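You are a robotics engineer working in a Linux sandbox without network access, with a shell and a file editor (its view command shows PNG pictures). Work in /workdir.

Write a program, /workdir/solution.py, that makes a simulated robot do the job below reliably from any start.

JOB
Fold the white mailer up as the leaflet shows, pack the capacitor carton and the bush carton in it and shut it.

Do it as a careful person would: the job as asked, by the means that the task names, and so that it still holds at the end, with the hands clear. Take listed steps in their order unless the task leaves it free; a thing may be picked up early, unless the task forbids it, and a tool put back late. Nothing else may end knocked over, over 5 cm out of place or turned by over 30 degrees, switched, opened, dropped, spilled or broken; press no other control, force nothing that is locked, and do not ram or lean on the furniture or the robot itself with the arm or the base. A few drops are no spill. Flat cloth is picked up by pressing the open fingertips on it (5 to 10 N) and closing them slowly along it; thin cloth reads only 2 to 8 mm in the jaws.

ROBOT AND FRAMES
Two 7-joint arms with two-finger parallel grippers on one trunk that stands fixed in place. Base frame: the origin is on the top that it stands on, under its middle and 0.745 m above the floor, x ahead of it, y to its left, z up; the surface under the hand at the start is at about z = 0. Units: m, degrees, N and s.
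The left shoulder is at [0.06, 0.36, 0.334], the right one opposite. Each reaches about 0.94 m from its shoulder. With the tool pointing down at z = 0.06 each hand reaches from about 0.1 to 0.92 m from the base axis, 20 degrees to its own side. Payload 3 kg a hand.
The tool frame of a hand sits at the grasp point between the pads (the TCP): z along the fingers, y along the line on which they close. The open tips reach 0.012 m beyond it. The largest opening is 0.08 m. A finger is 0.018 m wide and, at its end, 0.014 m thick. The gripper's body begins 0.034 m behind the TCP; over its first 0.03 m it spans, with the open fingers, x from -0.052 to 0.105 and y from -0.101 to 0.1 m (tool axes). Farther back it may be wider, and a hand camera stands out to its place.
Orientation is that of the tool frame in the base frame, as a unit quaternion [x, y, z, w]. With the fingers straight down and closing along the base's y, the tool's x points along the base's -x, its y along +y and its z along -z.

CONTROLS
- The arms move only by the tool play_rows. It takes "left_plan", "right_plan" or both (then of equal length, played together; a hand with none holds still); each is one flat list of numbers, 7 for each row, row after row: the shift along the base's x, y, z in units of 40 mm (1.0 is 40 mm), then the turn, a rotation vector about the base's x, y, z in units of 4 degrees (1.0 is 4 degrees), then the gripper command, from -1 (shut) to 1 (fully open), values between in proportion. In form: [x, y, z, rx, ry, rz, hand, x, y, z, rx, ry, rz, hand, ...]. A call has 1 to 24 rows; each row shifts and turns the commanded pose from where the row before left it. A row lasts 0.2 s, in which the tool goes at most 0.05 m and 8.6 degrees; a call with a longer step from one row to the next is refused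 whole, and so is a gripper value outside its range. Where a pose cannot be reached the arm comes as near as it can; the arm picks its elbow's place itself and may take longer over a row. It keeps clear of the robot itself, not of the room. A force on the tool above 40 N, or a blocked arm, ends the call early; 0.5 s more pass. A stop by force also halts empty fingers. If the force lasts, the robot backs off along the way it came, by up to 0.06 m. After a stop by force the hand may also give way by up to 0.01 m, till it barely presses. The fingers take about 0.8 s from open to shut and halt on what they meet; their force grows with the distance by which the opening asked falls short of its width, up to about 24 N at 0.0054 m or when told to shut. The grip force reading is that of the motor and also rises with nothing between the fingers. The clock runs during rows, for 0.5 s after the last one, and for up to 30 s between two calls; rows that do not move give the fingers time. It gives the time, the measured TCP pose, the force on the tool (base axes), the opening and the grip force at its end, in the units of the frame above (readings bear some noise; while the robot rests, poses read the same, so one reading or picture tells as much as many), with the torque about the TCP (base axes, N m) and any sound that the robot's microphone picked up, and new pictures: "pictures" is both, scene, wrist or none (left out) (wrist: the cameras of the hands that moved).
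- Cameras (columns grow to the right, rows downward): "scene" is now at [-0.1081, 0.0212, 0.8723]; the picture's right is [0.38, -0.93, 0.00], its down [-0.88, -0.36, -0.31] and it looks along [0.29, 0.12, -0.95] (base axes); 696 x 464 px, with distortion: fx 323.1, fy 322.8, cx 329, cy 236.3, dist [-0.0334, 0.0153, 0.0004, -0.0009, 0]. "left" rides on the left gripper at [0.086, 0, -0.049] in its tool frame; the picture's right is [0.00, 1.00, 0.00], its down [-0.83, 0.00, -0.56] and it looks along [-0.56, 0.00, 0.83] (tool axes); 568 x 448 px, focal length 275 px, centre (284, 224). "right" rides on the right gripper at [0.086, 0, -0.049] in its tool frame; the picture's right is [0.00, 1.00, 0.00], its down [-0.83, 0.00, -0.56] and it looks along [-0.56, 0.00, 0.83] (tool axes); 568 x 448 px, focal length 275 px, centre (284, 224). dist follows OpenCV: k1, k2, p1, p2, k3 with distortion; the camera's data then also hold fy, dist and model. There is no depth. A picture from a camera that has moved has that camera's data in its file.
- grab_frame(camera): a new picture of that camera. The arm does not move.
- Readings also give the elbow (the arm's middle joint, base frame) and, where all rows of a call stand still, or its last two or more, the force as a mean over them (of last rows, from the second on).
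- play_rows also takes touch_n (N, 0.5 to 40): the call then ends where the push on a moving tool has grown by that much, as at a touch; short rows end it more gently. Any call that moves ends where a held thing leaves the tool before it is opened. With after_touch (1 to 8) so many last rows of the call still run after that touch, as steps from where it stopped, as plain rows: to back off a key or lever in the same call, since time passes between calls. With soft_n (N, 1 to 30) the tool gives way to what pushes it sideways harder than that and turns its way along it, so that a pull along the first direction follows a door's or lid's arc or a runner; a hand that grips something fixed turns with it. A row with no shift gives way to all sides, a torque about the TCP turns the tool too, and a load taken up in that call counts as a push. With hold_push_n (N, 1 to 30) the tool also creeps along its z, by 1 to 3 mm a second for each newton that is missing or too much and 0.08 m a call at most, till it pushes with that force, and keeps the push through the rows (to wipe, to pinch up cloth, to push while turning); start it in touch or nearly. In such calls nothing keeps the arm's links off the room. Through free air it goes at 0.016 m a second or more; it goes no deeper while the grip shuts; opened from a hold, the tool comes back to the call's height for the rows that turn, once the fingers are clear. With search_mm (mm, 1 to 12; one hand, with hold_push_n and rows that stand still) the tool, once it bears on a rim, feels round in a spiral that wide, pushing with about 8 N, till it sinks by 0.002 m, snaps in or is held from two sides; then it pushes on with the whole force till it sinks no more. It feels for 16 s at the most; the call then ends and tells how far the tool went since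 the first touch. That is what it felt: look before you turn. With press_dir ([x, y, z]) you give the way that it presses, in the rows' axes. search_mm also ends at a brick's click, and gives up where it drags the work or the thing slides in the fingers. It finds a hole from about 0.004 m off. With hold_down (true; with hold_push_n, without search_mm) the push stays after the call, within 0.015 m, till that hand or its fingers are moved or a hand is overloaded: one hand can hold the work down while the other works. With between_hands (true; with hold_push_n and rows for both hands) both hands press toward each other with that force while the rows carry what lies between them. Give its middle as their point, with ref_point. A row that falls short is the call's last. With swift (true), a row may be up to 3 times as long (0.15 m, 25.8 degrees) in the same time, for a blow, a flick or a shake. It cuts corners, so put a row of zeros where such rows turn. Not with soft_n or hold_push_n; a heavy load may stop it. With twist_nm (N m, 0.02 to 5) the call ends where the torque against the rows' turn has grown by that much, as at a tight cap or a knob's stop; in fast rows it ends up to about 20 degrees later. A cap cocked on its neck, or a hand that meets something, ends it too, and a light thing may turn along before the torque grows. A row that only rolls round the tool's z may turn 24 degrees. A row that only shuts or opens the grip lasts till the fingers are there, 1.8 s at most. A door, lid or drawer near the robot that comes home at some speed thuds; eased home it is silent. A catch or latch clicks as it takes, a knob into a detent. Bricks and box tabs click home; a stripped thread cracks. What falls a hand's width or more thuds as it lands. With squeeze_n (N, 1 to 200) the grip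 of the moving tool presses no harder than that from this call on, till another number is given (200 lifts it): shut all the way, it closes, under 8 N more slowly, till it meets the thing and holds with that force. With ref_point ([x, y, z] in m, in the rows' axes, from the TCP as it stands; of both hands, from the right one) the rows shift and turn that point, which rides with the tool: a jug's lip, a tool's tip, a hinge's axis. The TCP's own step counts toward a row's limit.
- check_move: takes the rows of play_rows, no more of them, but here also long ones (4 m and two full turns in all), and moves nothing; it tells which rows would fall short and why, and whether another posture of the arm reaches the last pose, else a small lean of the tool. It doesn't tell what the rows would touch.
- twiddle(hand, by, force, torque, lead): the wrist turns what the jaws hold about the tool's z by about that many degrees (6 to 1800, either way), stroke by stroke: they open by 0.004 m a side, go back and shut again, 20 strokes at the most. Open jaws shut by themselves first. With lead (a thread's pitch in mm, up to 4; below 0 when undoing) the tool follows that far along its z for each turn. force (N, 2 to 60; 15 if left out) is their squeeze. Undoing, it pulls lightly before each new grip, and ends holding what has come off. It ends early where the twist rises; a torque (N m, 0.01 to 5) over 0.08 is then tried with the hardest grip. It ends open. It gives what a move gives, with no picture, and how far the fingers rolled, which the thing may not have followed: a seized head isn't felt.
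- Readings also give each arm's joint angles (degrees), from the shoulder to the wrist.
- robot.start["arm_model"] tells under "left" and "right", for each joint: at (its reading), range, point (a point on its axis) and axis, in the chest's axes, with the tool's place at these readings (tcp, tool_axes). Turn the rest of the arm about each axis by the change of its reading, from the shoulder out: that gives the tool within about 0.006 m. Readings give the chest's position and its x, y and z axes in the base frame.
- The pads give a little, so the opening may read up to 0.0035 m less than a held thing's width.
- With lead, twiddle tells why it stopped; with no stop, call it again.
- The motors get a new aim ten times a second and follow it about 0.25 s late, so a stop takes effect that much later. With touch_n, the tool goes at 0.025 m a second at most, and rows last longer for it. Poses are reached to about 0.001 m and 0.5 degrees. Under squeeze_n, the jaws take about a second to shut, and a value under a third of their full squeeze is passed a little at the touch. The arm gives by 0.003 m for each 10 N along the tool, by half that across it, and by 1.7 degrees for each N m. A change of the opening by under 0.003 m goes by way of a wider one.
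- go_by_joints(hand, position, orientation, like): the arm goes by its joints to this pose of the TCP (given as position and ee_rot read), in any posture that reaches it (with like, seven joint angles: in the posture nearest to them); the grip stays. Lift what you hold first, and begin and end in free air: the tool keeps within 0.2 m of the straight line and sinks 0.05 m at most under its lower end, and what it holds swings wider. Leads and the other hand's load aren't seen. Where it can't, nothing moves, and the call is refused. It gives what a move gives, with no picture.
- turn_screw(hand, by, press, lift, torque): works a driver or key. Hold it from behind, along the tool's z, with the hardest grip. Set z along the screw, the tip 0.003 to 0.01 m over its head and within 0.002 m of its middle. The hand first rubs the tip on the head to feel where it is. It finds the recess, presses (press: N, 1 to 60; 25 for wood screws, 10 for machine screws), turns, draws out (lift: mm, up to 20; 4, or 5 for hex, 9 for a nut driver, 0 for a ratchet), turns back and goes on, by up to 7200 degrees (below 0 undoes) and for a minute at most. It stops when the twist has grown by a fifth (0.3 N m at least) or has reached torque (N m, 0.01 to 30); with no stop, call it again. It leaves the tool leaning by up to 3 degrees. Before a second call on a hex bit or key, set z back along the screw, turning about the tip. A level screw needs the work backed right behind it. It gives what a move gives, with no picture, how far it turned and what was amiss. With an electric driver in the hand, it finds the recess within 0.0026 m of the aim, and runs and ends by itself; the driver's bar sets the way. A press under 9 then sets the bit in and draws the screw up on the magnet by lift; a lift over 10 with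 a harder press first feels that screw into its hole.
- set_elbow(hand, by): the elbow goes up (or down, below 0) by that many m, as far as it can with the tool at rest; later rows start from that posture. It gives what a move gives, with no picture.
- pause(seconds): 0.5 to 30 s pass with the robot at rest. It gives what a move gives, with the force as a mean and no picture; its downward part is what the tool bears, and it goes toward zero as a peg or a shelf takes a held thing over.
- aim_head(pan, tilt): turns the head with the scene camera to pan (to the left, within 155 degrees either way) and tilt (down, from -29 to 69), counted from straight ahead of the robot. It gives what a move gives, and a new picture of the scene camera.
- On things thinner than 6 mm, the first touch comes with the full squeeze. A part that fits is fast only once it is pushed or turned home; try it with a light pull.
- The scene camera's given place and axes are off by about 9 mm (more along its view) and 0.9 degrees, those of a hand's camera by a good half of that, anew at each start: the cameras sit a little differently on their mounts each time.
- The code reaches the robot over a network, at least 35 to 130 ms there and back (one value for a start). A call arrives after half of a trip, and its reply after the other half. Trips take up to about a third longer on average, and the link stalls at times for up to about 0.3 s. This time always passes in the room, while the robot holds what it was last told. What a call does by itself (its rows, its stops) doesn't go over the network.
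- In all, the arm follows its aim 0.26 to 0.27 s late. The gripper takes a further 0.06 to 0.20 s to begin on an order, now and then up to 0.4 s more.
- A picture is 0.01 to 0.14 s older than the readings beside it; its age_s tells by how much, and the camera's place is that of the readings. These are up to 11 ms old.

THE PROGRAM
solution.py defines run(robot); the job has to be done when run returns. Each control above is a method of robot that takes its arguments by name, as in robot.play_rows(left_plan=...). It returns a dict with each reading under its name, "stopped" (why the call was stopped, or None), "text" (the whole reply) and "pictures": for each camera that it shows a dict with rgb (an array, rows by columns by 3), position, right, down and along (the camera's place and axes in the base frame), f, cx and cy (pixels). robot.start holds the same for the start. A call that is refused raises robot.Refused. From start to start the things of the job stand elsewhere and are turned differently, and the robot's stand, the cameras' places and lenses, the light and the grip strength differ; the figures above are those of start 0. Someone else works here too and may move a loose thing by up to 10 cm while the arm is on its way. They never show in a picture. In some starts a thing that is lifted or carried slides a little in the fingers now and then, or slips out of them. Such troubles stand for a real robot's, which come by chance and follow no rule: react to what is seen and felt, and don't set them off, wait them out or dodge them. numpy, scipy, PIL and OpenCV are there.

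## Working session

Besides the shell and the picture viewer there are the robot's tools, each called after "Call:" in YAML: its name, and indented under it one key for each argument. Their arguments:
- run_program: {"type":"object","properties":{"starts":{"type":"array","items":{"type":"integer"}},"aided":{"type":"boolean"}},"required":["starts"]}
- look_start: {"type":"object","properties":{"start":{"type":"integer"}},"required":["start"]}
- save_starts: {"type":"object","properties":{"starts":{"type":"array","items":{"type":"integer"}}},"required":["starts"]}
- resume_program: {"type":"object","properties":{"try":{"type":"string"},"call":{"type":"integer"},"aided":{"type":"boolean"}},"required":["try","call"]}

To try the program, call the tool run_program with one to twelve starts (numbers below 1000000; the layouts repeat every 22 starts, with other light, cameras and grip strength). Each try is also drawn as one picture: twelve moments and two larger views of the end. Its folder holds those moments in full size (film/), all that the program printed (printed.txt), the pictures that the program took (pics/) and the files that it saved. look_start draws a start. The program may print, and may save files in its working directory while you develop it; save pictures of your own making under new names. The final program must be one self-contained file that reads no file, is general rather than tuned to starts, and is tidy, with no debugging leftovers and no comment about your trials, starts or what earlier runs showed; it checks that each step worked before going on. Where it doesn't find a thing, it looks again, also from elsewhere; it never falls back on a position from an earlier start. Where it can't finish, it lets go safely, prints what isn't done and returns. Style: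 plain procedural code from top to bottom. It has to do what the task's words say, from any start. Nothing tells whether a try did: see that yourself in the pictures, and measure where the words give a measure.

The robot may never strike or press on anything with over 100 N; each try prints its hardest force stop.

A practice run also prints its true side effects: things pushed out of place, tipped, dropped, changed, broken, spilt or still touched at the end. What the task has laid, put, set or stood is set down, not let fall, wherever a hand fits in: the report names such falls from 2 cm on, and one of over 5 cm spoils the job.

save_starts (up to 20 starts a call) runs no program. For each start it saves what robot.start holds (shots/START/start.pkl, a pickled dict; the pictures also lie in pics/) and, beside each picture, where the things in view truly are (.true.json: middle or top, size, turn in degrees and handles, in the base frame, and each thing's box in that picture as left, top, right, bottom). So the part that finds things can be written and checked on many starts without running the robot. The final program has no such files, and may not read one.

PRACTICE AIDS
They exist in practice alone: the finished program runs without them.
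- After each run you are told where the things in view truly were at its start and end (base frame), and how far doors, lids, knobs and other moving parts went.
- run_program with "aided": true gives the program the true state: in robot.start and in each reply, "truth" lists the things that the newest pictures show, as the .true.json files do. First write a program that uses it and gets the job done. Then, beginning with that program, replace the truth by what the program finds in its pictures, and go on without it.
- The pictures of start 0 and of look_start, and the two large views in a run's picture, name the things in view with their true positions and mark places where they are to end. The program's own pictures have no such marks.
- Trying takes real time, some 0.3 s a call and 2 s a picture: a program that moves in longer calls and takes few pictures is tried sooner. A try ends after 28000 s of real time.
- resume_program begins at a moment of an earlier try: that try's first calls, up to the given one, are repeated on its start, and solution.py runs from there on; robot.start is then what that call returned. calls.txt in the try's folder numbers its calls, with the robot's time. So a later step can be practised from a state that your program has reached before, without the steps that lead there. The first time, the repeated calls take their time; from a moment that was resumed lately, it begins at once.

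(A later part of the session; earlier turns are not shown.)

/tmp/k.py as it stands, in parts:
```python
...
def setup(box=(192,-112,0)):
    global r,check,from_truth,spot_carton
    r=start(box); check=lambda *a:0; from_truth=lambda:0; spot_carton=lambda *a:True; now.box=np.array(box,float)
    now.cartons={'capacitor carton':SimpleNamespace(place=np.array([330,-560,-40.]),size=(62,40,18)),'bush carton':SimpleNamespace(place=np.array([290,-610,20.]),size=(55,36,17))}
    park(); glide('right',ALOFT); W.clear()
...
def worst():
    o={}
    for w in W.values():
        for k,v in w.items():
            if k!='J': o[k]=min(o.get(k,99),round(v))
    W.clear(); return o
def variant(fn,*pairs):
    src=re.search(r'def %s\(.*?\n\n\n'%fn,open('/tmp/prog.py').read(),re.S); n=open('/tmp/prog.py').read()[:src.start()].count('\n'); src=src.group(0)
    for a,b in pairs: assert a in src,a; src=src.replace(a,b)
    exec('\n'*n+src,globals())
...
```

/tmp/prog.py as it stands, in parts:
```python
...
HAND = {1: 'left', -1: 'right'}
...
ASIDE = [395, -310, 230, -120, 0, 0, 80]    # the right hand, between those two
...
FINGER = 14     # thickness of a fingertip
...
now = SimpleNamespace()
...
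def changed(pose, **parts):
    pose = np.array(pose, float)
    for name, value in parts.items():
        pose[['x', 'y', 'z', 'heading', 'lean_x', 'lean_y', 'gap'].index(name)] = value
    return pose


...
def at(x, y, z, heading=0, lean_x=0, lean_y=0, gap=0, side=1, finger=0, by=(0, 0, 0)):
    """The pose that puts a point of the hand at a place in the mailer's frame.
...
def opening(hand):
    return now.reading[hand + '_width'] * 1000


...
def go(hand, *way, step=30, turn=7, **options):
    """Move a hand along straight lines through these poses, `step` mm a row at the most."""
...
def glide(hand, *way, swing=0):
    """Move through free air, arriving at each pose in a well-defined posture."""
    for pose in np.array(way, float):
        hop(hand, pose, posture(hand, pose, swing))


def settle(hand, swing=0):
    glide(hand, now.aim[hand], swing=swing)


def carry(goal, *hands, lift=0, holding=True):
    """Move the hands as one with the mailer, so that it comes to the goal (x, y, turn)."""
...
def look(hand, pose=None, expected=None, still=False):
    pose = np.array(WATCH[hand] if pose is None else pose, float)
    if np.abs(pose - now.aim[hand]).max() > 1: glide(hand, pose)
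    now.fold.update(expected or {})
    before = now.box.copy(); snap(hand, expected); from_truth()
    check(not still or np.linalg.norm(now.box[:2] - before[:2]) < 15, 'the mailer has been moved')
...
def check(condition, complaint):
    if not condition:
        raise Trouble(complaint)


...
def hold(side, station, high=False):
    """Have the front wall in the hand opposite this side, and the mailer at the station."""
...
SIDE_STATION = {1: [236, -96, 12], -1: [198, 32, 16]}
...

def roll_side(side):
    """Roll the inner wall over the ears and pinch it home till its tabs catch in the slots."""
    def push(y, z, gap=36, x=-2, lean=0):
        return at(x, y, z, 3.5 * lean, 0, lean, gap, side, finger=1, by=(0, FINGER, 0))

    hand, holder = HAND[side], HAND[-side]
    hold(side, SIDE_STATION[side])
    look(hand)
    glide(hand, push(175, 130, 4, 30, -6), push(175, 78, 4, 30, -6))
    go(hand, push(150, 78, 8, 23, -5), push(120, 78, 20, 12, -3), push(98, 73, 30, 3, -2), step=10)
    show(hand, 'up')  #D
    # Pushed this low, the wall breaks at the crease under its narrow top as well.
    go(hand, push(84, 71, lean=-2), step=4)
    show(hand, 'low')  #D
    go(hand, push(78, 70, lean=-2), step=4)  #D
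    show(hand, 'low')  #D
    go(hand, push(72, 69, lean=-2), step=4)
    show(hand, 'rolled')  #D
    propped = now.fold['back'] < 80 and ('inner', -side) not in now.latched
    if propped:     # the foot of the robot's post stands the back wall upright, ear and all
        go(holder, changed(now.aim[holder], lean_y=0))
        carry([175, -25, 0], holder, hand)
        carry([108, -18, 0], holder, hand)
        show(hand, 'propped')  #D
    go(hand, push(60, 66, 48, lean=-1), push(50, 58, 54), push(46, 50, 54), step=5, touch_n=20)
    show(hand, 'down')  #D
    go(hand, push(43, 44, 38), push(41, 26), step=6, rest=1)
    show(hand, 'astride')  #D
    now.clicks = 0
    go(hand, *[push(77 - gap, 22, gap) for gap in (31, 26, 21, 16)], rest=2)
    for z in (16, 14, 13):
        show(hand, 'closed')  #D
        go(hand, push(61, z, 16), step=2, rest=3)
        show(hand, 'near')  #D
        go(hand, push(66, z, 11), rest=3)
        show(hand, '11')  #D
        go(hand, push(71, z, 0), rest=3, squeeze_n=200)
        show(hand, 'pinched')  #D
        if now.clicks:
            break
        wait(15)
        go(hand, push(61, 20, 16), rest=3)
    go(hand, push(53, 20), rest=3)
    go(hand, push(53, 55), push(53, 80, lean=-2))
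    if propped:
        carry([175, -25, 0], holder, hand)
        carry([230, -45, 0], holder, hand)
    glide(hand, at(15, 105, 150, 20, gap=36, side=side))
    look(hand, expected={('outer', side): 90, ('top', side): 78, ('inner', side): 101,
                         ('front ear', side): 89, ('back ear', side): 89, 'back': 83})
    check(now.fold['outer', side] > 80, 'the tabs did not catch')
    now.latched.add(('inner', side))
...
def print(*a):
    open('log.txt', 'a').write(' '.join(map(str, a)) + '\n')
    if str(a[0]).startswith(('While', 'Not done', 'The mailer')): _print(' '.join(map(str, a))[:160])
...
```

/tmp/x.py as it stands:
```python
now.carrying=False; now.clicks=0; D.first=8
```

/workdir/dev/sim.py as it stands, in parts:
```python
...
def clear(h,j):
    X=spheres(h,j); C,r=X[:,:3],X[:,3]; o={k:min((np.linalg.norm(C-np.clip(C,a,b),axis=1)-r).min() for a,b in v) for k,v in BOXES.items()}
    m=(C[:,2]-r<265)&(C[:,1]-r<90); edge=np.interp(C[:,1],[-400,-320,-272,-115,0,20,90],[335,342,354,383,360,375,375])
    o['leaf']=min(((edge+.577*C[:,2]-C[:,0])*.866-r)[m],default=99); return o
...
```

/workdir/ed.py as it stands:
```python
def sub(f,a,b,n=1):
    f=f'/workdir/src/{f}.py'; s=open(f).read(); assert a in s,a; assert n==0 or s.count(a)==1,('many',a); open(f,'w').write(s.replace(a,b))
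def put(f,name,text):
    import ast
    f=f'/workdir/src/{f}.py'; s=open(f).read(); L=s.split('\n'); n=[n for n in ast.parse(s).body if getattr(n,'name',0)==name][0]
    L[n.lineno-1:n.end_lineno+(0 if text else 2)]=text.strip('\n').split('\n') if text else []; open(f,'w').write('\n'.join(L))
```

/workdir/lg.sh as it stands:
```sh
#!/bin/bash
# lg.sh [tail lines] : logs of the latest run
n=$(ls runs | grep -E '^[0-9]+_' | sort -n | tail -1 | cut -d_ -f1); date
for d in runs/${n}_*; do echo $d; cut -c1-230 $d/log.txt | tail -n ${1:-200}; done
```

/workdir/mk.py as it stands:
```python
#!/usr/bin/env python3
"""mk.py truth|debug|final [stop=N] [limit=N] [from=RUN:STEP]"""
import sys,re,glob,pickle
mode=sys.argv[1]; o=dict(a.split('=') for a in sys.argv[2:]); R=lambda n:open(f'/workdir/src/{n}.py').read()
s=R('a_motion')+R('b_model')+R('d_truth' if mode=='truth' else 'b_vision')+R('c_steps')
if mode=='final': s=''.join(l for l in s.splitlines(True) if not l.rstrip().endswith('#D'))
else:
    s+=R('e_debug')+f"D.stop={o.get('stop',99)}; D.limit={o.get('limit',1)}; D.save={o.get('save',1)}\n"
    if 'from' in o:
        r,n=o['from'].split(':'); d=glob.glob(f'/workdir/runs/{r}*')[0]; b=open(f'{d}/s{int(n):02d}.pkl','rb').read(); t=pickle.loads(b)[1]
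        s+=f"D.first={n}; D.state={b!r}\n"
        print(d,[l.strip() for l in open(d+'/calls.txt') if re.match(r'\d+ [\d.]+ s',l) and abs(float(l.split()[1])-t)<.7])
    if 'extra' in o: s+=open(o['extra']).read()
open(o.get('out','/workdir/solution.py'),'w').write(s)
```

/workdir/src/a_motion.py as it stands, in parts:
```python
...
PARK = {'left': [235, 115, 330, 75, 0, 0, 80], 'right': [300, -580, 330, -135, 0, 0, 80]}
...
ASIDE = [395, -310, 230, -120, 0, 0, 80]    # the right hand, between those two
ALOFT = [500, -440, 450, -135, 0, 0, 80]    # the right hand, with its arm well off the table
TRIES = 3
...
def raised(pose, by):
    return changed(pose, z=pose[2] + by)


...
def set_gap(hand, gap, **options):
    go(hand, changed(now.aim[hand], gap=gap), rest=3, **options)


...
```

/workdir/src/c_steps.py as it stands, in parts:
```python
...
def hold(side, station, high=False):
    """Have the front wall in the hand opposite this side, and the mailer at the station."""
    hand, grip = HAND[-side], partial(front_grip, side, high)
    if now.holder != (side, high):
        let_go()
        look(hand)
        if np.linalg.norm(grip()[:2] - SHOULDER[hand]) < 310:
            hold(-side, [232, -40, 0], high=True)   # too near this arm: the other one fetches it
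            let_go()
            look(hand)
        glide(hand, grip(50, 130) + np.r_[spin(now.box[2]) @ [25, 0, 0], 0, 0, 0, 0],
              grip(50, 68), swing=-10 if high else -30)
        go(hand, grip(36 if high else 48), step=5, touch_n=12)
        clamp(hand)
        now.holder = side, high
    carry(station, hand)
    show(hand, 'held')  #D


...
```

```bash
cd /workdir; ./lg.sh 150 | tail -n +14 | cut -c1-170
```

```text
  curl l 27,153,51 F -1,1,-0 w2 B=66 o+=14 @237,-111,8 t0 J 15,12,36,161,-31,10,-91 
  pulled l 26,85,107 F 1,2,-6 w2 fe+=89 be+=88 o+=87 t+=-2 i+=10 o-=3 @236,-110,9 t3 J 16,10,46,145,-17,37,-95 
10 rolling the left wall in t 553.2 box [ 237. -110.    8.]
  held r 56,-66,25 F -1,0,5 w2 fe+=81 o+=43 i+=30 o-=1 @238,-98,12 t0 J -9,17,35,164,-38,6,-39 
  up l 8,127,74 F 3,0,2 w30 fe+=85 be+=74 o+=60 t+=12 i+=78 @237,-99,13 t0 J 57,4,7,160,-3,18,-108 
  low l 3,116,73 F 1,1,2 w36 fe+=86 be+=80 o+=71 i+=84 @236,-99,13 t0 J 58,6,7,158,-4,18,-107 
  low l 3,110,72 F 2,1,1 w36 be+=82 o+=76 t+=10 @236,-99,13 t0 J 58,6,7,157,-4,18,-106 
  rolled l 1,105,70 F 2,0,2 w36 be+=84 o+=79 i+=87 @236,-99,13 t0 J 58,7,8,156,-4,19,-106 
  propped l 2,105,69 F 0,-0,2 w36 be+=88 t+=9 i+=90 @108,-17,0 t0 J 11,-26,90,170,68,29,-152 
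  down l -3,87,50 F -0,1,2 w54 B=86 fe+=90 be+=90 o+=90 i+=115 @107,-17,0 t0 J -24,-10,121,169,54,10,-136 
   !! ["left hand out of reach, approached as far as the arm can: row 6 (row 6: the arm would meet the robot's body; short by 0.004 m and 0.0 degrees)"]
While rolling the left wall in: out of reach
  TROUBLE l -3,76,35 F -0,-0,2 w37 o+=87 i+=129 @107,-17,0 t0 J -62,-10,157,167,48,5,-133 
  TROUBLE r 53,-63,24 F 1,-1,7 w2  @107,-17,0 t0 J 30,13,25,169,-38,2,3 
   hop refused left [125.  56. 129.  10.   1.  -5.  64.] [  3.  -8.  73. 167.  -8.  32. -86.] it found no way there; nothing moved
   !! ['left hand out of reach, approached as far as the arm can: row 1 (row 1: the arm would meet the other arm; short by 0.023 m and 4.0 degrees)']
While drawing back the left hand: out of reach
   !! ['right hand out of reach, approached as far as the arm can: row 1 (row 1: the arm would meet the other arm; short by 0.01 m and 2.0 degrees)']
While drawing back the right hand: out of reach
   hop refused left [129.  56. 132.  11.   1.  -5.  80.] [-12.  10.  82. 166. -32.  39. -69.] it found no way there; nothing moved
   !! ['left hand out of reach, approached as far as the arm can: row 1 (row 1: the arm would meet the other arm; short by 0.028 m and 6.0 degrees)']
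While drawing back the left hand: out of reach
   !! ['right hand out of reach, approached as far as the arm can: row 1 (row 1: the arm would meet the other arm; short by 0.012 m and 2.0 degrees)']
While drawing back the right hand: out of reach
10 rolling the left wall in t 599.7 box [108. -18.   0.]
  held l 56,43,46 F -0,0,0 w3 F=84 B=76 fe+=81 be+=73 o+=45 t+=2 i+=71 @231,-39,0 t0 J 18,19,34,148,-17,21,-23 
  held r 54,-66,26 F -1,-0,-1 w3 B=73 @235,-96,12 t0 J -11,17,36,164,-37,6,-41 
  up l 6,126,74 F 1,0,-0 w30 fe+=83 o+=55 t+=4 i+=94 @235,-96,12 t0 J 58,4,6,161,-3,18,-107 
  low l 2,117,72 F -0,0,1 w36 be+=77 o+=60 i+=100 @235,-96,12 t0 J 59,5,7,159,-4,18,-106 
  low l 2,110,71 F 1,1,0 w36 F=85 fe+=85 be+=79 o+=66 @235,-96,12 t0 J 59,6,7,158,-4,18,-106 
  rolled l 2,104,70 F -0,1,2 w36 be+=81 o+=70 @235,-96,12 t0 J 59,7,7,157,-4,18,-105 
  propped l 1,105,71 F -0,-1,1 w36 be+=85 o+=62 i+=104 @107,-16,0 t0 J 11,-29,90,170,70,32,-153 
  down l -1,86,53 F 1,-4,12 w54 B=86 fe+=98 be+=88 o+=79 t+=6 i+=113 @107,-16,0 t0 J -20,-10,116,169,56,10,-138 
   !! ['stopped in row 4 (left hand): the force on the tool passed its limit at 57 N (the readings are from after the stop); the commanded pose is now the measured one']
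While rolling the left wall in: stopped in row 4 (left hand): the force on the tool passed its limit at 57 N (the readings are from after the stop); the commanded pose is
  TROUBLE l -1,75,50 F 1,0,1 w56 fe+=88 o+=83 i+=111 @107,-16,0 t1 J -40,-8,134,169,45,8,-130 
  TROUBLE r 53,-65,27 F 1,-0,-1 w3  @107,-16,0 t1 J 32,12,24,169,-37,1,2 
```

```bash
cd /workdir && python3 - <<'EOF'
from ed import *
put('c_steps','roll_side','''def roll_side(side):
    """Roll the inner wall over the ears and press it home till its tabs click into the slots."""
    def push(y, z, gap=36, x=-2, lean=0):
        return at(x, y, z, 3.5 * lean, 0, lean, gap, side, finger=1, by=(0, FINGER, 0))

    hand, holder = HAND[side], HAND[-side]
    hold(side, SIDE_STATION[side])
    look(hand)
    glide(hand, push(175, 130, 4, 30, -6), push(175, 78, 4, 30, -6))
    go(hand, push(150, 80, 8, 23, -5), push(120, 92, 20, 12, -3), push(95, 100, 20, 3, -2),
       push(75, 100, 20, lean=-2), push(62, 94, 20, lean=-2), step=10)
    show(hand, 'rolled')  #D
    propped = now.fold['back'] < 80 and ('inner', -side) not in now.latched
    if propped:     # the foot of the robot's post stands the back wall upright, ear and all
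        go(holder, changed(now.aim[holder], lean_y=0))
        carry([175, -25, 0], holder, hand)
        settle(hand, -20)
        carry([108, -18, 0], holder, hand)
        show(hand, 'propped')  #D
    go(hand, push(50, 76, 44, lean=-1), push(45, 60, 54), push(44, 50, 54), step=5, touch_n=20)
    go(hand, push(42, 44, 38), push(41, 26), step=6, touch_n=20)
    show(hand, 'astride')  #D
    now.clicks = 0
    go(hand, *[push(77 - gap, 22, gap) for gap in (31, 26, 21, 16)], rest=2)
    # The tabs meet the slots only when the wall is pinched to just the right thickness.
    for gap in (9.5, 9, 10, 8, 10.5, 6, 11.5, 0):
        go(hand, push(77 - max(gap, 8), 22, gap), rest=4)
        show(hand, f'gap {gap} {opening(hand):.1f}')  #D
        go(hand, push(77 - max(gap, 8), 14.5, gap), step=1.5, rest=4)
        show(hand, f'pressed {opening(hand):.1f}')  #D
        if now.clicks:
            break
        go(hand, changed(now.aim[hand], z=22))
    go(hand, push(53, 20), rest=3)
    go(hand, push(53, 55), push(53, 80, lean=-2))
    if propped:
        carry([175, -25, 0], holder, hand)
        carry([230, -45, 0], holder, hand)
    glide(hand, at(15, 105, 150, 20, gap=36, side=side))
    look(hand, expected={('outer', side): 90, ('top', side): 78, ('inner', side): 101,
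                         ('front ear', side): 89, ('back ear', side): 89, 'back': 83})
    check(now.fold['outer', side] > 80, 'the tabs did not catch')
    now.latched.add(('inner', side))
''')
EOF
./mk.py truth out=/tmp/prog.py; python3 /tmp/k.py 10 14; cat > /tmp/k9.py <<'EOF'
import sys; sys.argv=sys.argv[:1]
exec(open('/tmp/k.py').read())
for sw in (0,-20,-40):
    setup(SIDE_STATION[1]); now.holder=None; now.fold['back']=65
    glide('right',ASIDE); hold(1,SIDE_STATION[1]); W.clear()
    show=lambda h,t: t[:3] in('pro','ast') and print(t,np.round(now.reading[h+'_joint angles']))
    variant('roll_side',("settle(hand, -20)",f"settle(hand, {sw}); show(hand,'pro0')"))
    roll_side(1); print(sw,worst())
EOF
python3 /tmp/k9.py
```

```text
10 rolling the left wall in
11 folding the right ears
   hold 43 glide(hand, grip(50, 130) + np.r_[spin | Ldev=-18 [4, 14, 46, 155, -14, 14]
   hold 48 carry(station, hand) | Lpole=14 [28, 13, 16, 171, -23, -6]
12 raising the right wall
13 rolling the right wall in
pro0 [  66.   -7.    4.  169.   -1.   20. -117.]
propped [  73.  -11.   10.  173.    4.   19. -109.]
astride [ 77.  11.   0. 169. -14.   0. -88.]
0 {}
pro0 [  94.   -7.  -28.  169.  -13.   20. -109.]
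propped [ 97. -11. -21. 173. -13.  20. -98.]
astride [  90.   11.   -1.  168.   27.    1. -118.]
-20 {}
pro0 [ 112.   -9.  -50.  168.  -23.   21. -102.]
propped [114. -13. -41. 172. -25.  21. -89.]
astride [ 107.   12.  -13.  166.   50.    3. -135.]
-40 {'Lpost': -25}
```

```bash
cd /workdir && python3 - <<'EOF'
from ed import *
put('c_steps','roll_side','''def astride(side, y, z, gap=36, x=-2, lean=0):
    """The pose with the back of the inner finger here and the other finger farther out."""
    return at(x, y, z, 3.5 * lean, 0, lean, gap, side, finger=1, by=(0, FINGER, 0))


def latch(side):
    """Fold the inner wall down over the ears and press it home till its tabs click."""
    hand, push = HAND[side], partial(astride, side)
    go(hand, push(50, 76, 44, lean=-1), push(45, 60, 54), push(44, 50, 54), step=5, touch_n=20)
    go(hand, push(42, 44, 38), push(41, 26), step=6, touch_n=20)
    show(hand, 'astride')  #D
    now.clicks = 0
    go(hand, *[push(77 - gap, 22, gap) for gap in (31, 26, 21, 16)], rest=2)
    # The tabs meet the slots only when the wall is pinched to just the right thickness.
    for gap in (9.5, 9, 10, 8, 10.5, 6, 11.5, 0):
        go(hand, push(77 - max(gap, 8), 22, gap), rest=4)
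        show(hand, f'gap {gap} {opening(hand):.1f}')  #D
        go(hand, push(77 - max(gap, 8), 14.5, gap), step=1.5, rest=4)
        show(hand, f'pressed {opening(hand):.1f}')  #D
        if now.clicks:
            break
        go(hand, changed(now.aim[hand], z=22))
    go(hand, push(53, 20), rest=3)


def roll_side(side):
    """Push the outer wall upright and roll the inner wall in."""
    hand, holder, push = HAND[side], HAND[-side], partial(astride, side)
    hold(side, SIDE_STATION[side])
    look(hand)
    glide(hand, push(175, 130, 4, 30, -6), push(175, 78, 4, 30, -6))
    go(hand, push(150, 80, 8, 23, -5), push(120, 92, 20, 12, -3), push(95, 100, 20, 3, -2),
       push(75, 100, 20, lean=-2), push(62, 94, 20, lean=-2), step=10)
    show(hand, 'rolled')  #D
    propped = now.fold['back'] < 80 and ('inner', -side) not in now.latched
    if propped:     # the foot of the robot's post stands the back wall upright, ear and all
        go(holder, changed(now.aim[holder], lean_y=0))
        carry([175, -25, 0], holder, hand)
        settle(hand)
        carry([108, -18, 0], holder, hand)
        show(hand, 'propped')  #D
    try:
        latch(side)
    finally:
        go(hand, changed(now.aim[hand], z=60), push(53, 80, lean=-2), roughly=True)
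        if propped:
            carry([175, -25, 0], holder, hand)
            carry([230, -45, 0], holder, hand)
    glide(hand, at(15, 105, 150, 20, gap=36, side=side))
    look(hand, expected={('outer', side): 90, ('top', side): 78, ('inner', side): 101,
                         ('front ear', side): 89, ('back ear', side): 89, 'back': 83})
    check(now.fold['outer', side] > 80, 'the tabs did not catch')
    now.latched.add(('inner', side))
''')
EOF
./mk.py truth out=/tmp/prog.py; python3 /tmp/k.py 10 11;./mk.py truth limit=2 from=116_start14:9 extra=/tmp/x.py
```

```text
10 rolling the left wall in
/workdir/runs/116_start14 ['249 417.1 s go_by_joints', '250 417.2 s grab_frame']
```

Call:
resume_program:
  try: "116_start14"
  call: 250
  aided: true

```text
start 14: the program ran to its end; ended at 689 s after 176 calls; force stops 0; side effects: spares mailer right inner is still touched; picture: runs/121_start14/film.png
truly, at the start (base frame, m): white mailer middle [0.283, -0.33, 0.002], turned 83.0 degrees; capacitor carton middle [0.321, -0.609, 0.009], turned -71.0 degrees; white mailer inside top [0.279, -0.329, 0.003], turned 83.0 degrees; bush carton middle [0.257, -0.694, 0.009], turned -164.0 degrees; yellow t-shirt middle [0.039, -0.758, 0.032], its own corners (two of the hem, then the upper outer ends) [[0.06, -0.815, 0.001], [0.013, -0.765, 0.001], [0.049, -0.652, 0.004], [0.075, -0.73, 0.001]], the middle of its top edge [0.072, -0.743, 0.059], 18% lying open; white mailer right front ear middle [0.376, -0.233, 0.002], turned to -0.0 degrees (shut 90.0, open 0.0); green shorts middle [-0.251, -0.714, 0.031], its own corners (two of the hem, then the upper outer ends) [[-0.288, -0.683, 0.001], [-0.325, -0.78, 0.002], [-0.134, -0.78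, 0.002], [-0.209, -0.661, 0.002]], the middle of its top edge [-0.15, -0.628, 0.001], 22% lying open; white mailer right inner wall middle [0.306, -0.148, 0.002], turned to 0.0 degrees (shut 90.0, open 0.0); white mailer right wall top middle [0.302, -0.18, 0.002], turned to 0.0 degrees (shut 90.0, open 0.0); white mailer left inner wall middle [0.259, -0.511, 0.002], turned to 0.0 degrees (shut 90.0, open 0.0); white mailer right outer wall middle [0.298, -0.213, 0.002], turned to -0.0 degrees (shut 90.0, open 0.0); white mailer left wall top middle [0.263, -0.479, 0.002], turned to 0.0 degrees (shut 90.0, open 0.0); white mailer left back ear middle [0.189, -0.427, 0.002], turned to 0.0 degrees (shut 90.0, open 0.0); white mailer front wall middle [0.364, -0.34, 0.002], turned to 0.0 degrees (shut 90.0, open 0.0)
truly, at the end (base frame, m): white mailer middle [0.225, -0.044, 0.002], turned 92.0 degrees; capacitor carton middle [0.321, -0.609, 0.009], turned -71.0 degrees; white mailer inside top [0.221, -0.044, 0.003], turned 92.0 degrees; bush carton middle [0.257, -0.694, 0.009], turned -164.0 degrees; white mailer right front ear middle [0.259, 0.046, 0.035], turned to 81.2 degrees (shut 90.0, open 0.0); white mailer right inner wall middle [0.221, 0.053, 0.061], turned to 82.5 degrees (shut 90.0, open 0.0); white mailer front wall middle [0.285, -0.042, 0.03], turned to 74.9 degrees (shut 90.0, open 0.0); white mailer right wall top middle [0.22, 0.081, 0.052], turned to 32.3 degrees (shut 90.0, open 0.0); white mailer right outer wall middle [0.22, 0.062, 0.025], turned to 52.1 degrees (shut 90.0, open 0.0); white mailer right back ear middle [0.181, 0.045, 0.035], turned to 75.1 degrees (shut 90.0, open 0.0); white mailer back wall middle [0.163, -0.047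, 0.03], turned to 72.5 degrees (shut 90.0, open 0.0); white mailer right lid wing middle [0.136, 0.051, 0.107], turned to 3.3 degrees (shut 90.0, open 0.0); white mailer lid middle [0.139, -0.048, 0.106], turned to 0.1 degrees (shut 90.0, open 0.0); white mailer left front ear middle [0.289, -0.15, 0.029], turned to -1.0 degrees (shut 90.0, open 0.0); white mailer tuck flap middle [0.116, -0.049, 0.18], turned to -0.0 degrees (shut 90.0, open 0.0); white mailer left outer wall middle [0.229, -0.162, 0.002], turned to 0.5 degrees (shut 90.0, open 0.0)
truly, parts that move: white mailer right front ear turns from 90 (shut) to 0 (open) degrees: -0 at the start, -0 to 159 on the way, 81.2 at the end; white mailer right inner wall turns from 90 (shut) to 0 (open) degrees: 0 at the start, 0 to 133.3 on the way, 82.5 at the end; white mailer right wall top turns from 90 (shut) to 0 (open) degrees: 0 at the start, -2.1 to 65.7 on the way, 32.3 at the end; white mailer left inner wall turns from 90 (shut) to 0 (open) degrees: 0 at the start, 0 to 0.4 on the way, 0.3 at the end; white mailer right outer wall turns from 90 (shut) to 0 (open) degrees: -0 at the start, -0 to 90.5 on the way, 52.1 at the end; white mailer left wall top turns from 90 (shut) to 0 (open) degrees: 0 at the start, -0.5 to 0.4 on the way, 0.4 at the end; white mailer left back ear turns from 90 (shut) to 0 (open) degrees: 0 at the start, 0 to 0 on the way, -0 at the end; white mailer front wall turns from 90 (shut) to 0 (open) degrees: 0 at the start, 0 to 86 on the way, 74.9 at the end
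While folding the right ears: stopped in row 3 (left hand): the force on the tool changed by as much as was asked; the commanded pose now lies on the row's line
While folding the right ears: stopped in row 3 (left hand): the force on the tool changed by as much as was asked; the commanded pose now lies on the row's line
```

```bash
cd /workdir; ./lg.sh 200 | tail -n +16 | cut -c1-150
```

```text
10 rolling the left wall in t 552.5 box [ 238. -109.    8.]
  held r 55,-68,25 F -0,0,2 w3 B=64 fe+=81 o+=44 i+=30 @237,-97,12 t2 J -9,17,34,164,-38,6,-40 
  rolled l 2,85,95 F 0,-0,1 w20 fe+=89 o+=89 t+=7 i+=45 @236,-98,12 t2 J 58,4,9,154,-3,24,-106 
  propped l 1,86,94 F 1,-0,2 w20 o+=85 i+=49 o-=1 @108,-19,0 t0 J 72,-10,10,173,5,19,-110 
  astride l -2,73,26 F 0,-2,-0 w36 B=86 o+=89 t+=10 i+=133 @107,-18,0 t0 J 76,11,-0,169,-21,-0,-83 
  gap 9.5 11.2 l -2,85,24 F 1,-6,0 w11 be+=90 o+=90 t+=52 i+=124 @107,-16,0 t0 J 78,11,-4,171,-22,-2,-83 
   !! ['stopped in row 8 (left hand): the held thing left the tool; the commanded pose is now the measured one']
  pressed 10.7 l -2,85,19 F 2,0,18 w11 t+=57 i+=120 @107,-17,0 t0 J 79,12,-5,170,-23,-3,-82 
  gap 9 9.3 l -2,87,21 F 0,-3,-0 w9 t+=59 @108,-16,0 t0 J 80,12,-5,171,-23,-2,-82 
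  pressed 9.4 l -3,86,18 F 3,-1,14 w9 t+=62 i+=118 @107,-17,0 t0 J 80,12,-5,170,-23,-3,-82 
  gap 10 9.4 l -3,87,21 F 1,-4,-2 w9  @107,-16,0 t0 J 80,12,-5,170,-23,-2,-82 
  pressed 9.2 l -3,86,18 F 0,1,14 w9 t+=64 i+=116 @108,-17,0 t0 J 80,12,-5,170,-23,-3,-82 
  gap 8 9.0 l -3,87,21 F 0,-4,0 w9  @107,-16,0 t1 J 79,11,-4,171,-23,-2,-82 
  pressed 9.0 l -2,86,18 F 0,-2,13 w9  @108,-17,0 t0 J 80,12,-6,170,-24,-3,-82 
  gap 10.5 10.4 l -2,86,22 F -0,-2,-1 w10 t+=58 i+=120 @108,-17,0 t0 J 80,11,-5,170,-24,-2,-81 
  pressed 11.0 l -2,86,18 F 0,1,13 w11 t+=66 i+=112 @108,-17,-1 t0 J 80,12,-6,170,-24,-2,-81 
   !! ['stopped in row 1 (left hand): the held thing left the tool; the commanded pose is now the measured one']
  gap 6 9.0 l -3,86,21 F 0,-2,0 w9 t+=60 i+=120 @107,-17,0 t0 J 77,12,-3,170,-24,-2,-82 
  pressed 9.1 l -2,85,20 F -1,3,21 w9  @107,-17,0 t0 J 79,12,-5,170,-24,-3,-82 
  gap 11.5 11.4 l -2,85,22 F 0,-1,-0 w11 t+=55 @108,-17,0 t0 J 77,11,-3,170,-24,-2,-82 
  pressed 11.5 l -2,85,18 F -2,-1,13 w12 t+=65 i+=112 @108,-17,0 t0 J 78,12,-4,170,-25,-2,-81 
  gap 0 8.8 l -2,84,21 F -0,5,0 w9 t+=59 i+=120 @108,-19,0 t0 J 78,12,-4,170,-25,-2,-81 
  pressed 8.8 l -2,84,20 F -1,8,19 w9  @108,-19,0 t0 J 79,12,-5,170,-25,-2,-81 
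11 folding the right ears t 633.4 box [229. -45.   0.]
   !! ["stopped in row 3 (left hand): the force on the tool changed by as much as was asked; the commanded pose now lies on the row's line, as far alo
While folding the right ears: stopped in row 3 (left hand): the force on the tool changed by as much as was asked; the commanded pose now lies on the 
  TROUBLE l 58,65,68 F -1,-1,5 w50 F=75 B=73 fe+=81 be+=76 o+=52 t+=32 i+=83 @229,-45,0 t0 J 5,14,45,155,-14,15,-28 
  TROUBLE r 106,-105,220 F 0,-0,0 w80  @229,-45,0 t0 J 38,-27,-0,162,-0,45,-88 
11 folding the right ears t 673.2 box [229. -45.   0.]
   !! ["stopped in row 3 (left hand): the force on the tool changed by as much as was asked; the commanded pose now lies on the row's line, as far alo
While folding the right ears: stopped in row 3 (left hand): the force on the tool changed by as much as was asked; the commanded pose now lies on the 
  TROUBLE l 58,66,68 F 0,-1,2 w50  @225,-44,2 t0 J 4,14,46,156,-15,14,-25 
  TROUBLE r 107,-107,220 F 0,-1,1 w80  @225,-44,2 t0 J 38,-27,-0,162,-0,45,-88 
```

```bash
cd /workdir && python3 - <<'EOF'
from ed import *
put('c_steps','latch','''def latch(side):
    """Fold the inner wall down over the ears and press it home till its tabs click."""
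    hand, push = HAND[side], partial(astride, side)
    go(hand, push(50, 76, 44, lean=-1), push(45, 60, 54), push(44, 50, 54), step=5, touch_n=20)
    go(hand, push(42, 44, 38), push(41, 26), step=6, touch_n=20)
    show(hand, 'astride')  #D
    now.clicks = 0
    go(hand, *[push(77 - gap, 22, gap) for gap in (31, 26, 21, 16, 12, 8)], rest=3)
    # The palm flattens the wall's top while the tabs are still clear of the floor.
    go(hand, push(54, 22, 23), rest=2)
    go(hand, push(54, 12, 23), step=1.5, rest=15)
    show(hand, 'flattened')  #D
    # Under its push the tabs then scrape slowly outward till they drop into the slots.
    for gap in (13, 12, 14, 11):
        go(hand, changed(now.aim[hand], z=22), push(57, 22, 20), push(77 - gap, 22, gap), rest=3)
        show(hand, f'gap {gap} {opening(hand):.1f}')  #D
        go(hand, push(76.5 - gap, 13, gap), step=1.5, rest=1)
        show(hand, f'pressed {opening(hand):.1f}')  #D
        for y in range(79, 86, 2):
            if not now.clicks:
                go(hand, push(y - gap, 13, gap), step=.4, rest=1)
                show(hand, f'y {y} {opening(hand):.1f}')  #D
        go(hand, push(66, 12, 11), step=1, rest=3)
        show(hand, f'home {opening(hand):.1f}')  #D
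        if now.clicks:
            break
    go(hand, push(53, 20), rest=3)
    check(now.clicks, 'the tabs did not click')
''')
EOF
./mk.py truth limit=2 from=116_start14:9 extra=/tmp/x.py
```

```text
/workdir/runs/116_start14 ['249 417.1 s go_by_joints', '250 417.2 s grab_frame']
```

Call:
resume_program:
  try: "116_start14"
  call: 250
  aided: true

```text
start 14: the program ran to its end; ended at 891 s after 282 calls; force stops 0; side effects: none; picture: runs/122_start14/film.png
truly, at the start (base frame, m): white mailer middle [0.283, -0.33, 0.002], turned 83.0 degrees; capacitor carton middle [0.321, -0.609, 0.009], turned -71.0 degrees; white mailer inside top [0.279, -0.329, 0.003], turned 83.0 degrees; bush carton middle [0.257, -0.694, 0.009], turned -164.0 degrees; yellow t-shirt middle [0.039, -0.758, 0.032], its own corners (two of the hem, then the upper outer ends) [[0.06, -0.815, 0.001], [0.013, -0.765, 0.001], [0.049, -0.652, 0.004], [0.075, -0.73, 0.001]], the middle of its top edge [0.072, -0.743, 0.059], 18% lying open; white mailer right front ear middle [0.376, -0.233, 0.002], turned to -0.0 degrees (shut 90.0, open 0.0); green shorts middle [-0.251, -0.714, 0.031], its own corners (two of the hem, then the upper outer ends) [[-0.288, -0.683, 0.001], [-0.325, -0.78, 0.002], [-0.134, -0.78, 0.002], [-0.209, -0.661, 0.002]], the middle of its top edge [-0.15, -0.628, 0.001], 22% lying open; white mailer right inner wall middle [0.306, -0.148, 0.002], turned to 0.0 degrees (shut 90.0, open 0.0); white mailer right wall top middle [0.302, -0.18, 0.002], turned to 0.0 degrees (shut 90.0, open 0.0); white mailer left inner wall middle [0.259, -0.511, 0.002], turned to 0.0 degrees (shut 90.0, open 0.0); white mailer right outer wall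 middle [0.298, -0.213, 0.002], turned to -0.0 degrees (shut 90.0, open 0.0); white mailer left wall top middle [0.263, -0.479, 0.002], turned to 0.0 degrees (shut 90.0, open 0.0); white mailer left back ear middle [0.189, -0.427, 0.002], turned to 0.0 degrees (shut 90.0, open 0.0); white mailer front wall middle [0.364, -0.34, 0.002], turned to 0.0 degrees (shut 90.0, open 0.0)
truly, at the end (base frame, m): white mailer middle [0.202, 0.043, 0.002], turned 107.0 degrees; capacitor carton middle [0.321, -0.609, 0.009], turned -71.0 degrees; white mailer inside top [0.198, 0.042, 0.003], turned 107.0 degrees; bush carton middle [0.257, -0.694, 0.009], turned -164.0 degrees; white mailer tuck flap middle [0.129, 0.021, 0.187], turned to -0.0 degrees (shut 90.0, open 0.0); white mailer left inner wall middle [0.23, -0.05, 0.062], turned to 72.1 degrees (shut 90.0, open 0.0); white mailer left wall top middle [0.239, -0.077, 0.051], turned to 41.7 degrees (shut 90.0, open 0.0); white mailer left front ear middle [0.258, -0.031, 0.031], turned to 82.9 degrees (shut 90.0, open 0.0); white mailer left lid wing middle [0.167, -0.07, 0.111], turned to -1.2 degrees (shut 90.0, open 0.0); white mailer lid middle [0.139, 0.024, 0.111], turned to -1.2 degrees (shut 90.0, open 0.0); white mailer left outer wall middle [0.233, -0.059, 0.024], turned to 50.6 degrees (shut 90.0, open 0.0); white mailer left back ear middle [0.196, -0.051, 0.032], turned to 81.0 degrees (shut 90.0, open 0.0); white mailer front wall middle [0.254, 0.059, 0.031], turned to 85.8 degrees (shut 90.0, open 0.0); white mailer right lid wing middle [0.111, 0.118, 0.111], turned to 3.4 degrees (shut 90.0, open 0.0); white mailer right wall top middle [0.176, 0.125, 0.061], turned to 86.1 degrees (shut 90.0,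 open 0.0); white mailer right front ear middle [0.207, 0.134, 0.031], turned to 89.4 degrees (shut 90.0, open 0.0)
truly, parts that move: white mailer right front ear turns from 90 (shut) to 0 (open) degrees: -0 at the start, -0 to 155.6 on the way, 89.4 at the end; white mailer right inner wall turns from 90 (shut) to 0 (open) degrees: 0 at the start, 0 to 133.9 on the way, 93.2 at the end; white mailer right wall top turns from 90 (shut) to 0 (open) degrees: 0 at the start, -2.2 to 86.1 on the way, 86.1 at the end; white mailer left inner wall turns from 90 (shut) to 0 (open) degrees: 0 at the start, 0 to 134.6 on the way, 72.1 at the end; white mailer right outer wall turns from 90 (shut) to 0 (open) degrees: -0 at the start, -0 to 90.5 on the way, 89.5 at the end; white mailer left wall top turns from 90 (shut) to 0 (open) degrees: 0 at the start, -2.3 to 72.7 on the way, 41.7 at the end; white mailer left back ear turns from 90 (shut) to 0 (open) degrees: 0 at the start, 0 to 156.9 on the way, 81 at the end; white mailer front wall turns from 90 (shut) to 0 (open) degrees: 0 at the start, 0 to 86 on the way, 85.8 at the end
While rolling the right wall in: the tabs did not click
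While rolling the right wall in: out of reach
```

```bash
cd /workdir; ./lg.sh 200 | tail -n +20 | cut -c1-150
```

```text
  astride l -1,72,26 F 0,-1,0 w36 B=85 o+=89 t+=9 i+=134 @108,-18,0 t0 J 76,11,-0,169,-22,0,-82 
  flattened l -3,79,18 F -5,-3,21 w24 t+=64 i+=99 @108,-18,0 t0 J 78,13,-4,169,-24,-2,-81 
  gap 13 13.2 l -2,85,22 F 1,-2,-1 w13 be+=90 t+=53 i+=122 @108,-17,0 t0 J 77,11,-3,170,-24,-2,-81 
  pressed 12.9 l -2,84,18 F -0,0,15 w13 t+=69 i+=107 @108,-18,0 t0 J 78,13,-4,170,-25,-3,-81 
  y 79 13.3 l -2,84,17 F 1,-7,13 w13  @108,-18,0 t0 J 78,13,-4,170,-25,-3,-81 
  y 81 13.4 l -2,85,17 F -1,-11,16 w13  @108,-17,0 t0 J 78,13,-4,170,-25,-3,-81 
  y 83 13.6 l -2,86,18 F -2,-11,15 w14  @108,-16,-1 t0 J 78,13,-5,170,-25,-3,-81 
  y 85 13.7 l -2,88,18 F 0,-14,12 w14  @108,-15,-1 t0 J 78,13,-5,170,-25,-4,-81 
  home 11.9 l -1,86,17 F 3,0,18 w12  @108,-16,-1 t0 J 79,13,-5,170,-25,-4,-81 
  gap 12 12.3 l -3,85,23 F -0,-1,-0 w12 t+=58 i+=118 @108,-18,0 t0 J 77,11,-2,170,-25,-1,-81 
  pressed 12.2 l -3,84,17 F -2,-2,16 w12 t+=71 i+=106 @108,-18,0 t0 J 79,13,-5,170,-25,-3,-80 
  y 79 12.1 l -2,84,17 F -0,-6,16 w12  @108,-18,0 t0 J 79,13,-5,170,-25,-3,-80 
  y 81 12.3 l -2,85,17 F -1,-10,12 w12  @108,-17,-1 t0 J 79,13,-5,170,-26,-3,-80 
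  y 83 12.6 l -1,87,18 F -2,-11,12 w13  @108,-15,-1 t0 J 79,13,-5,170,-26,-3,-81 
  y 85 12.7 l -1,88,17 F 1,-14,12 w13  @108,-15,-1 t0 J 79,13,-6,170,-26,-4,-81 
  home 11.8 l -1,86,17 F 1,2,19 w12  @108,-16,-1 t0 J 78,13,-4,170,-26,-3,-81 
  gap 14 14.2 l -1,83,23 F -1,-1,-0 w14 t+=57 i+=116 @108,-18,-1 t0 J 76,11,-2,170,-26,-1,-81 
  pressed 14.3 l -2,83,17 F -0,1,12 w14 t+=72 i+=103 @108,-18,-1 t0 J 77,13,-4,170,-26,-3,-80 
  y 79 14.3 l -2,84,17 F -1,-7,14 w14  @108,-18,-1 t0 J 78,13,-4,170,-26,-3,-80 
  y 81 14.3 l -2,84,17 F 1,-10,13 w14  @108,-17,-1 t0 J 78,13,-4,170,-26,-3,-80 
  y 83 14.6 l -2,86,17 F 1,-14,12 w15  @108,-16,-1 t0 J 78,13,-5,170,-26,-4,-80 
  y 85 15.0 l -1,87,17 F 1,-14,12 w15  @108,-15,-1 t0 J 78,13,-5,170,-26,-4,-80 
  home 12.1 l -2,86,17 F 1,0,18 w12 i+=106 @108,-16,-1 t0 J 78,13,-5,170,-26,-4,-80 
  gap 11 11.9 l -2,87,22 F 0,-3,-1 w12 t+=60 i+=120 @108,-17,0 t0 J 77,11,-4,170,-26,-2,-80 
   !! ['heard: click, click']
  pressed 11.5 l -2,86,16 F -1,-1,12 w12 t+=81 i+=98 @108,-18,-1 t0 J 79,13,-5,170,-26,-3,-80 
  home 11.5 l -2,86,16 F 0,-2,14 w12  @108,-18,-1 t0 J 78,13,-5,170,-26,-4,-80 
11 folding the right ears t 647.3 box [230. -45.   0.]
  held l 52,66,26 F -0,-1,1 w2  @196,31,16 t0 J 27,13,17,171,-23,-6,-8 
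  front ear r 33,-111,27 F -0,-0,0 w80 fe-=156 @197,30,17 t0 J 58,13,-1,162,2,4,-141 
  back ear 1 r -19,-71,30 F 0,-1,1 w35 B=82 fe-=80 be-=89 @197,30,16 t0 J 0,23,50,163,-14,6,-129 
  back ear 2 r -39,-102,30 F 1,-1,1 w80 be-=157 w-=-3 @195,31,15 t0 J 26,13,32,159,17,27,-146 
12 raising the right wall t 723.5 box [196.  30.  16.]
  held l 55,67,25 F -3,-0,6 w2 be-=81 @198,32,16 t0 J 26,13,18,171,-23,-6,-8 
  push r 13,-219,3 F -0,-13,1 w0  @198,36,16 t0 J 57,15,-8,165,39,12,-96 
  lifted r 13,-176,56 F -1,-1,1 w0 t-=12 i-=63 @198,35,16 t0 J 59,2,-10,166,33,21,-89 
  curl r 27,-155,50 F 0,2,1 w2 o-=4 t-=10 i-=74 @200,33,16 t0 J -7,9,46,167,-33,8,-124 
  pulled r 27,-84,109 F -4,-2,8 w2 fe-=89 be-=89 o-=85 t-=-2 i-=17 @199,34,16 t0 J 2,-4,60,158,-5,30,-130 
13 rolling the right wall in t 773.3 box [200.  33.  16.]
  held l 55,67,25 F 2,1,8 w2 fe-=81 be-=81 o-=43 @199,33,16 t0 J 28,13,16,171,-22,-6,-8 
  rolled r 2,-87,97 F 0,-1,0 w20 fe-=88 be-=88 o-=82 t-=6 i-=56 @199,32,16 t0 J 15,-5,49,164,6,21,-144 
  astride r -2,-73,26 F 0,0,1 w36 o-=90 t-=9 i-=135 @199,32,16 t0 J 31,17,22,158,-44,9,-99 
  flattened r -2,-80,17 F 0,-2,25 w24 t-=72 i-=91 @199,32,16 t0 J 32,18,20,158,-47,8,-98 
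  gap 13 13.1 r -3,-85,22 F -0,1,-0 w13 be-=90 t-=58 i-=118 @199,32,16 t0 J 31,17,20,159,-47,8,-98 
  pressed 13.0 r -1,-84,18 F -4,-4,22 w13 fe-=90 t-=69 i-=107 @199,32,16 t0 J 32,18,18,158,-49,7,-97 
  y 79 13.2 r -1,-85,17 F 1,3,17 w13  @199,32,16 t0 J 32,18,18,158,-49,7,-97 
  y 81 13.3 r -1,-85,17 F -2,9,16 w13  @199,32,16 t0 J 32,18,18,158,-49,7,-97 
  y 83 13.2 r -1,-86,17 F -1,12,20 w13  @199,31,16 t0 J 32,18,18,159,-49,7,-97 
  y 85 13.3 r -1,-87,17 F -1,13,15 w13  @200,31,17 t0 J 32,18,18,159,-49,7,-97 
  home 11.8 r -1,-86,18 F 1,-5,24 w12  @200,31,17 t0 J 32,18,18,159,-50,7,-97 
  gap 12 12.0 r -2,-85,22 F -0,1,-0 w12 t-=58 i-=118 @199,32,16 t0 J 31,17,20,159,-47,8,-98 
  pressed 12.7 r -1,-84,18 F -1,-3,23 w13 t-=70 i-=106 @199,32,16 t0 J 32,18,19,158,-49,7,-97 
  y 79 12.1 r -1,-84,18 F -3,4,20 w12  @199,32,16 t0 J 32,18,19,158,-49,7,-97 
  y 81 12.1 r -1,-85,18 F 0,10,19 w12  @199,32,16 t0 J 32,18,19,158,-49,7,-97 
  y 83 12.7 r -1,-86,18 F 2,13,16 w13  @199,31,16 t0 J 32,18,19,158,-49,7,-97 
  y 85 12.7 r -1,-88,17 F 2,16,15 w13  @200,30,17 t0 J 32,18,18,159,-49,7,-97 
  home 12.3 r -1,-86,18 F -1,-4,23 w12  @200,31,17 t0 J 32,18,18,158,-50,7,-97 
  gap 14 14.2 r -0,-84,21 F -1,0,-0 w14 t-=57 i-=116 @199,32,16 t0 J 31,17,20,159,-48,8,-98 
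  pressed 14.8 r -1,-83,17 F 1,1,16 w15 t-=73 i-=101 @199,32,16 t0 J 32,18,19,158,-49,8,-97 
  y 79 14.8 r -1,-83,17 F 3,5,16 w15  @199,32,16 t0 J 32,18,19,158,-49,8,-97 
  y 81 14.7 r -1,-84,17 F 4,9,16 w15  @199,32,16 t0 J 32,18,19,158,-49,8,-97 
  y 83 14.8 r -1,-85,17 F 0,14,16 w15  @199,31,16 t0 J 32,18,19,158,-50,7,-97 
  y 85 14.8 r -2,-86,17 F 1,14,14 w15  @199,30,16 t0 J 32,18,18,158,-50,7,-97 
  home 13.0 r -2,-86,18 F 1,-4,23 w13 t-=70 i-=105 @199,30,16 t0 J 32,18,19,158,-49,7,-97 
  gap 11 11.0 r -2,-84,22 F 0,0,-0 w11 t-=60 i-=117 @198,33,16 t0 J 31,17,20,159,-49,8,-98 
  pressed 11.1 r -2,-84,18 F -0,-4,23 w11 t-=70 i-=108 @198,33,16 t0 J 32,18,19,158,-50,7,-97 
  y 79 11.2 r -1,-84,17 F 1,7,15 w11  @198,33,16 t0 J 32,18,19,158,-50,7,-97 
  y 81 11.2 r -2,-85,17 F 1,10,16 w11  @199,32,16 t0 J 32,18,19,158,-50,7,-97 
  y 83 11.2 r -1,-86,17 F -0,13,16 w11  @199,31,16 t0 J 32,18,19,158,-50,7,-97 
  y 85 11.2 r -1,-88,17 F 1,15,16 w11  @199,30,16 t0 J 32,18,18,159,-50,7,-97 
  home 11.5 r -1,-85,18 F 0,-5,23 w12  @199,32,16 t0 J 31,18,19,158,-50,7,-97 
While rolling the right wall in: the tabs did not click
  TROUBLE l 54,66,24 F 1,-1,8 w2 fe-=83 be-=81 o-=52 t-=42 i-=73 @199,32,16 t0 J 28,13,16,171,-22,-7,-8 
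  TROUBLE r 2,-83,81 F -0,0,0 w36  @199,32,16 t0 J 8,1,53,163,-9,18,-134 
13 rolling the right wall in t 887.2 box [199.  33.  16.]
   hop refused right [301.  29. 131. -73.   6.   2.  50.] [ 30.   7.  27. 142.   1.  36. -51.] it found no way there; nothing moved
   !! ['right hand out of reach, approached as far as the arm can: row 1 (row 1: the arm would meet the other arm; short by 0.023 m and 2.0 degrees)']
While rolling the right wall in: out of reach
  TROUBLE l 51,-14,230 F -0,-0,0 w80 t+=86 @202,43,17 t0 J 59,-24,-0,158,-0,46,-46 
  TROUBLE r 81,-130,174 F -1,-1,1 w50  @202,43,17 t0 J 36,-10,14,154,6,39,-72 
```

```bash
cd /workdir && python3 - <<'EOF'
from ed import *
put('c_steps','latch','''def latch(side):
    """Fold the inner wall down over the ears and press it home till its tabs click."""
    hand, push = HAND[side], partial(astride, side)
    go(hand, push(50, 76, 44, lean=-1), push(45, 60, 54), push(44, 50, 54), step=5, touch_n=20)
    go(hand, push(42, 44, 38), push(41, 26), step=6, touch_n=20)
    show(hand, 'astride')  #D
    now.clicks = 0
    go(hand, *[push(77 - gap, 22, gap) for gap in (31, 26, 21, 16, 12, 8)], rest=3)
    # The palm flattens the wall's top while the tabs are still clear of the floor.
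    go(hand, push(54, 22, 23), rest=2)
    go(hand, push(54, 10.5, 23), step=1.5, rest=15)
    show(hand, 'flattened')  #D
    # They meet the slots when the wall is pinched flat, but so lightly that it can still slide.
    for gap, y in ((9.5, 85.5), (10.5, 86.5), (9, 85), (10, 85.5), (11, 87), (8.5, 86), (10, 84)):
        go(hand, changed(now.aim[hand], z=22), push(59, 22, 18), rest=2)
        home = push(y - gap / 2 - FINGER, 11, gap)
        go(hand, raised(home, 11), rest=3)
        show(hand, f'gap {gap} {opening(hand):.1f}')  #D
        go(hand, home, step=1.5, rest=4)
        show(hand, f'pressed {opening(hand):.1f}')  #D
        for squeeze in (4, 10):
            if not now.clicks:
                set_gap(hand, squeeze)
                show(hand, f'squeezed {opening(hand):.1f}')  #D
        if now.clicks:
            break
    go(hand, changed(now.aim[hand], z=20), push(53, 20), rest=3)
    check(now.clicks, 'the tabs did not click')
''')
sub('c_steps',"""< 310:
            hold(-side, [232, -40, 0], high=True)   # too near this arm: the other one fetches it
""","""< 298:
            glide(hand, AWAY[hand])     # too near this arm: the other one fetches it
            hold(-side, [232, -40, 0], high=True)
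""")
sub('a_motion',"ALOFT = [","AWAY = {'left': PARK['left'], 'right': ASIDE}\nALOFT = [")
EOF
./mk.py truth limit=2 from=116_start14:9 extra=/tmp/x.py
```

```text
/workdir/runs/116_start14 ['249 417.1 s go_by_joints', '250 417.2 s grab_frame']
```

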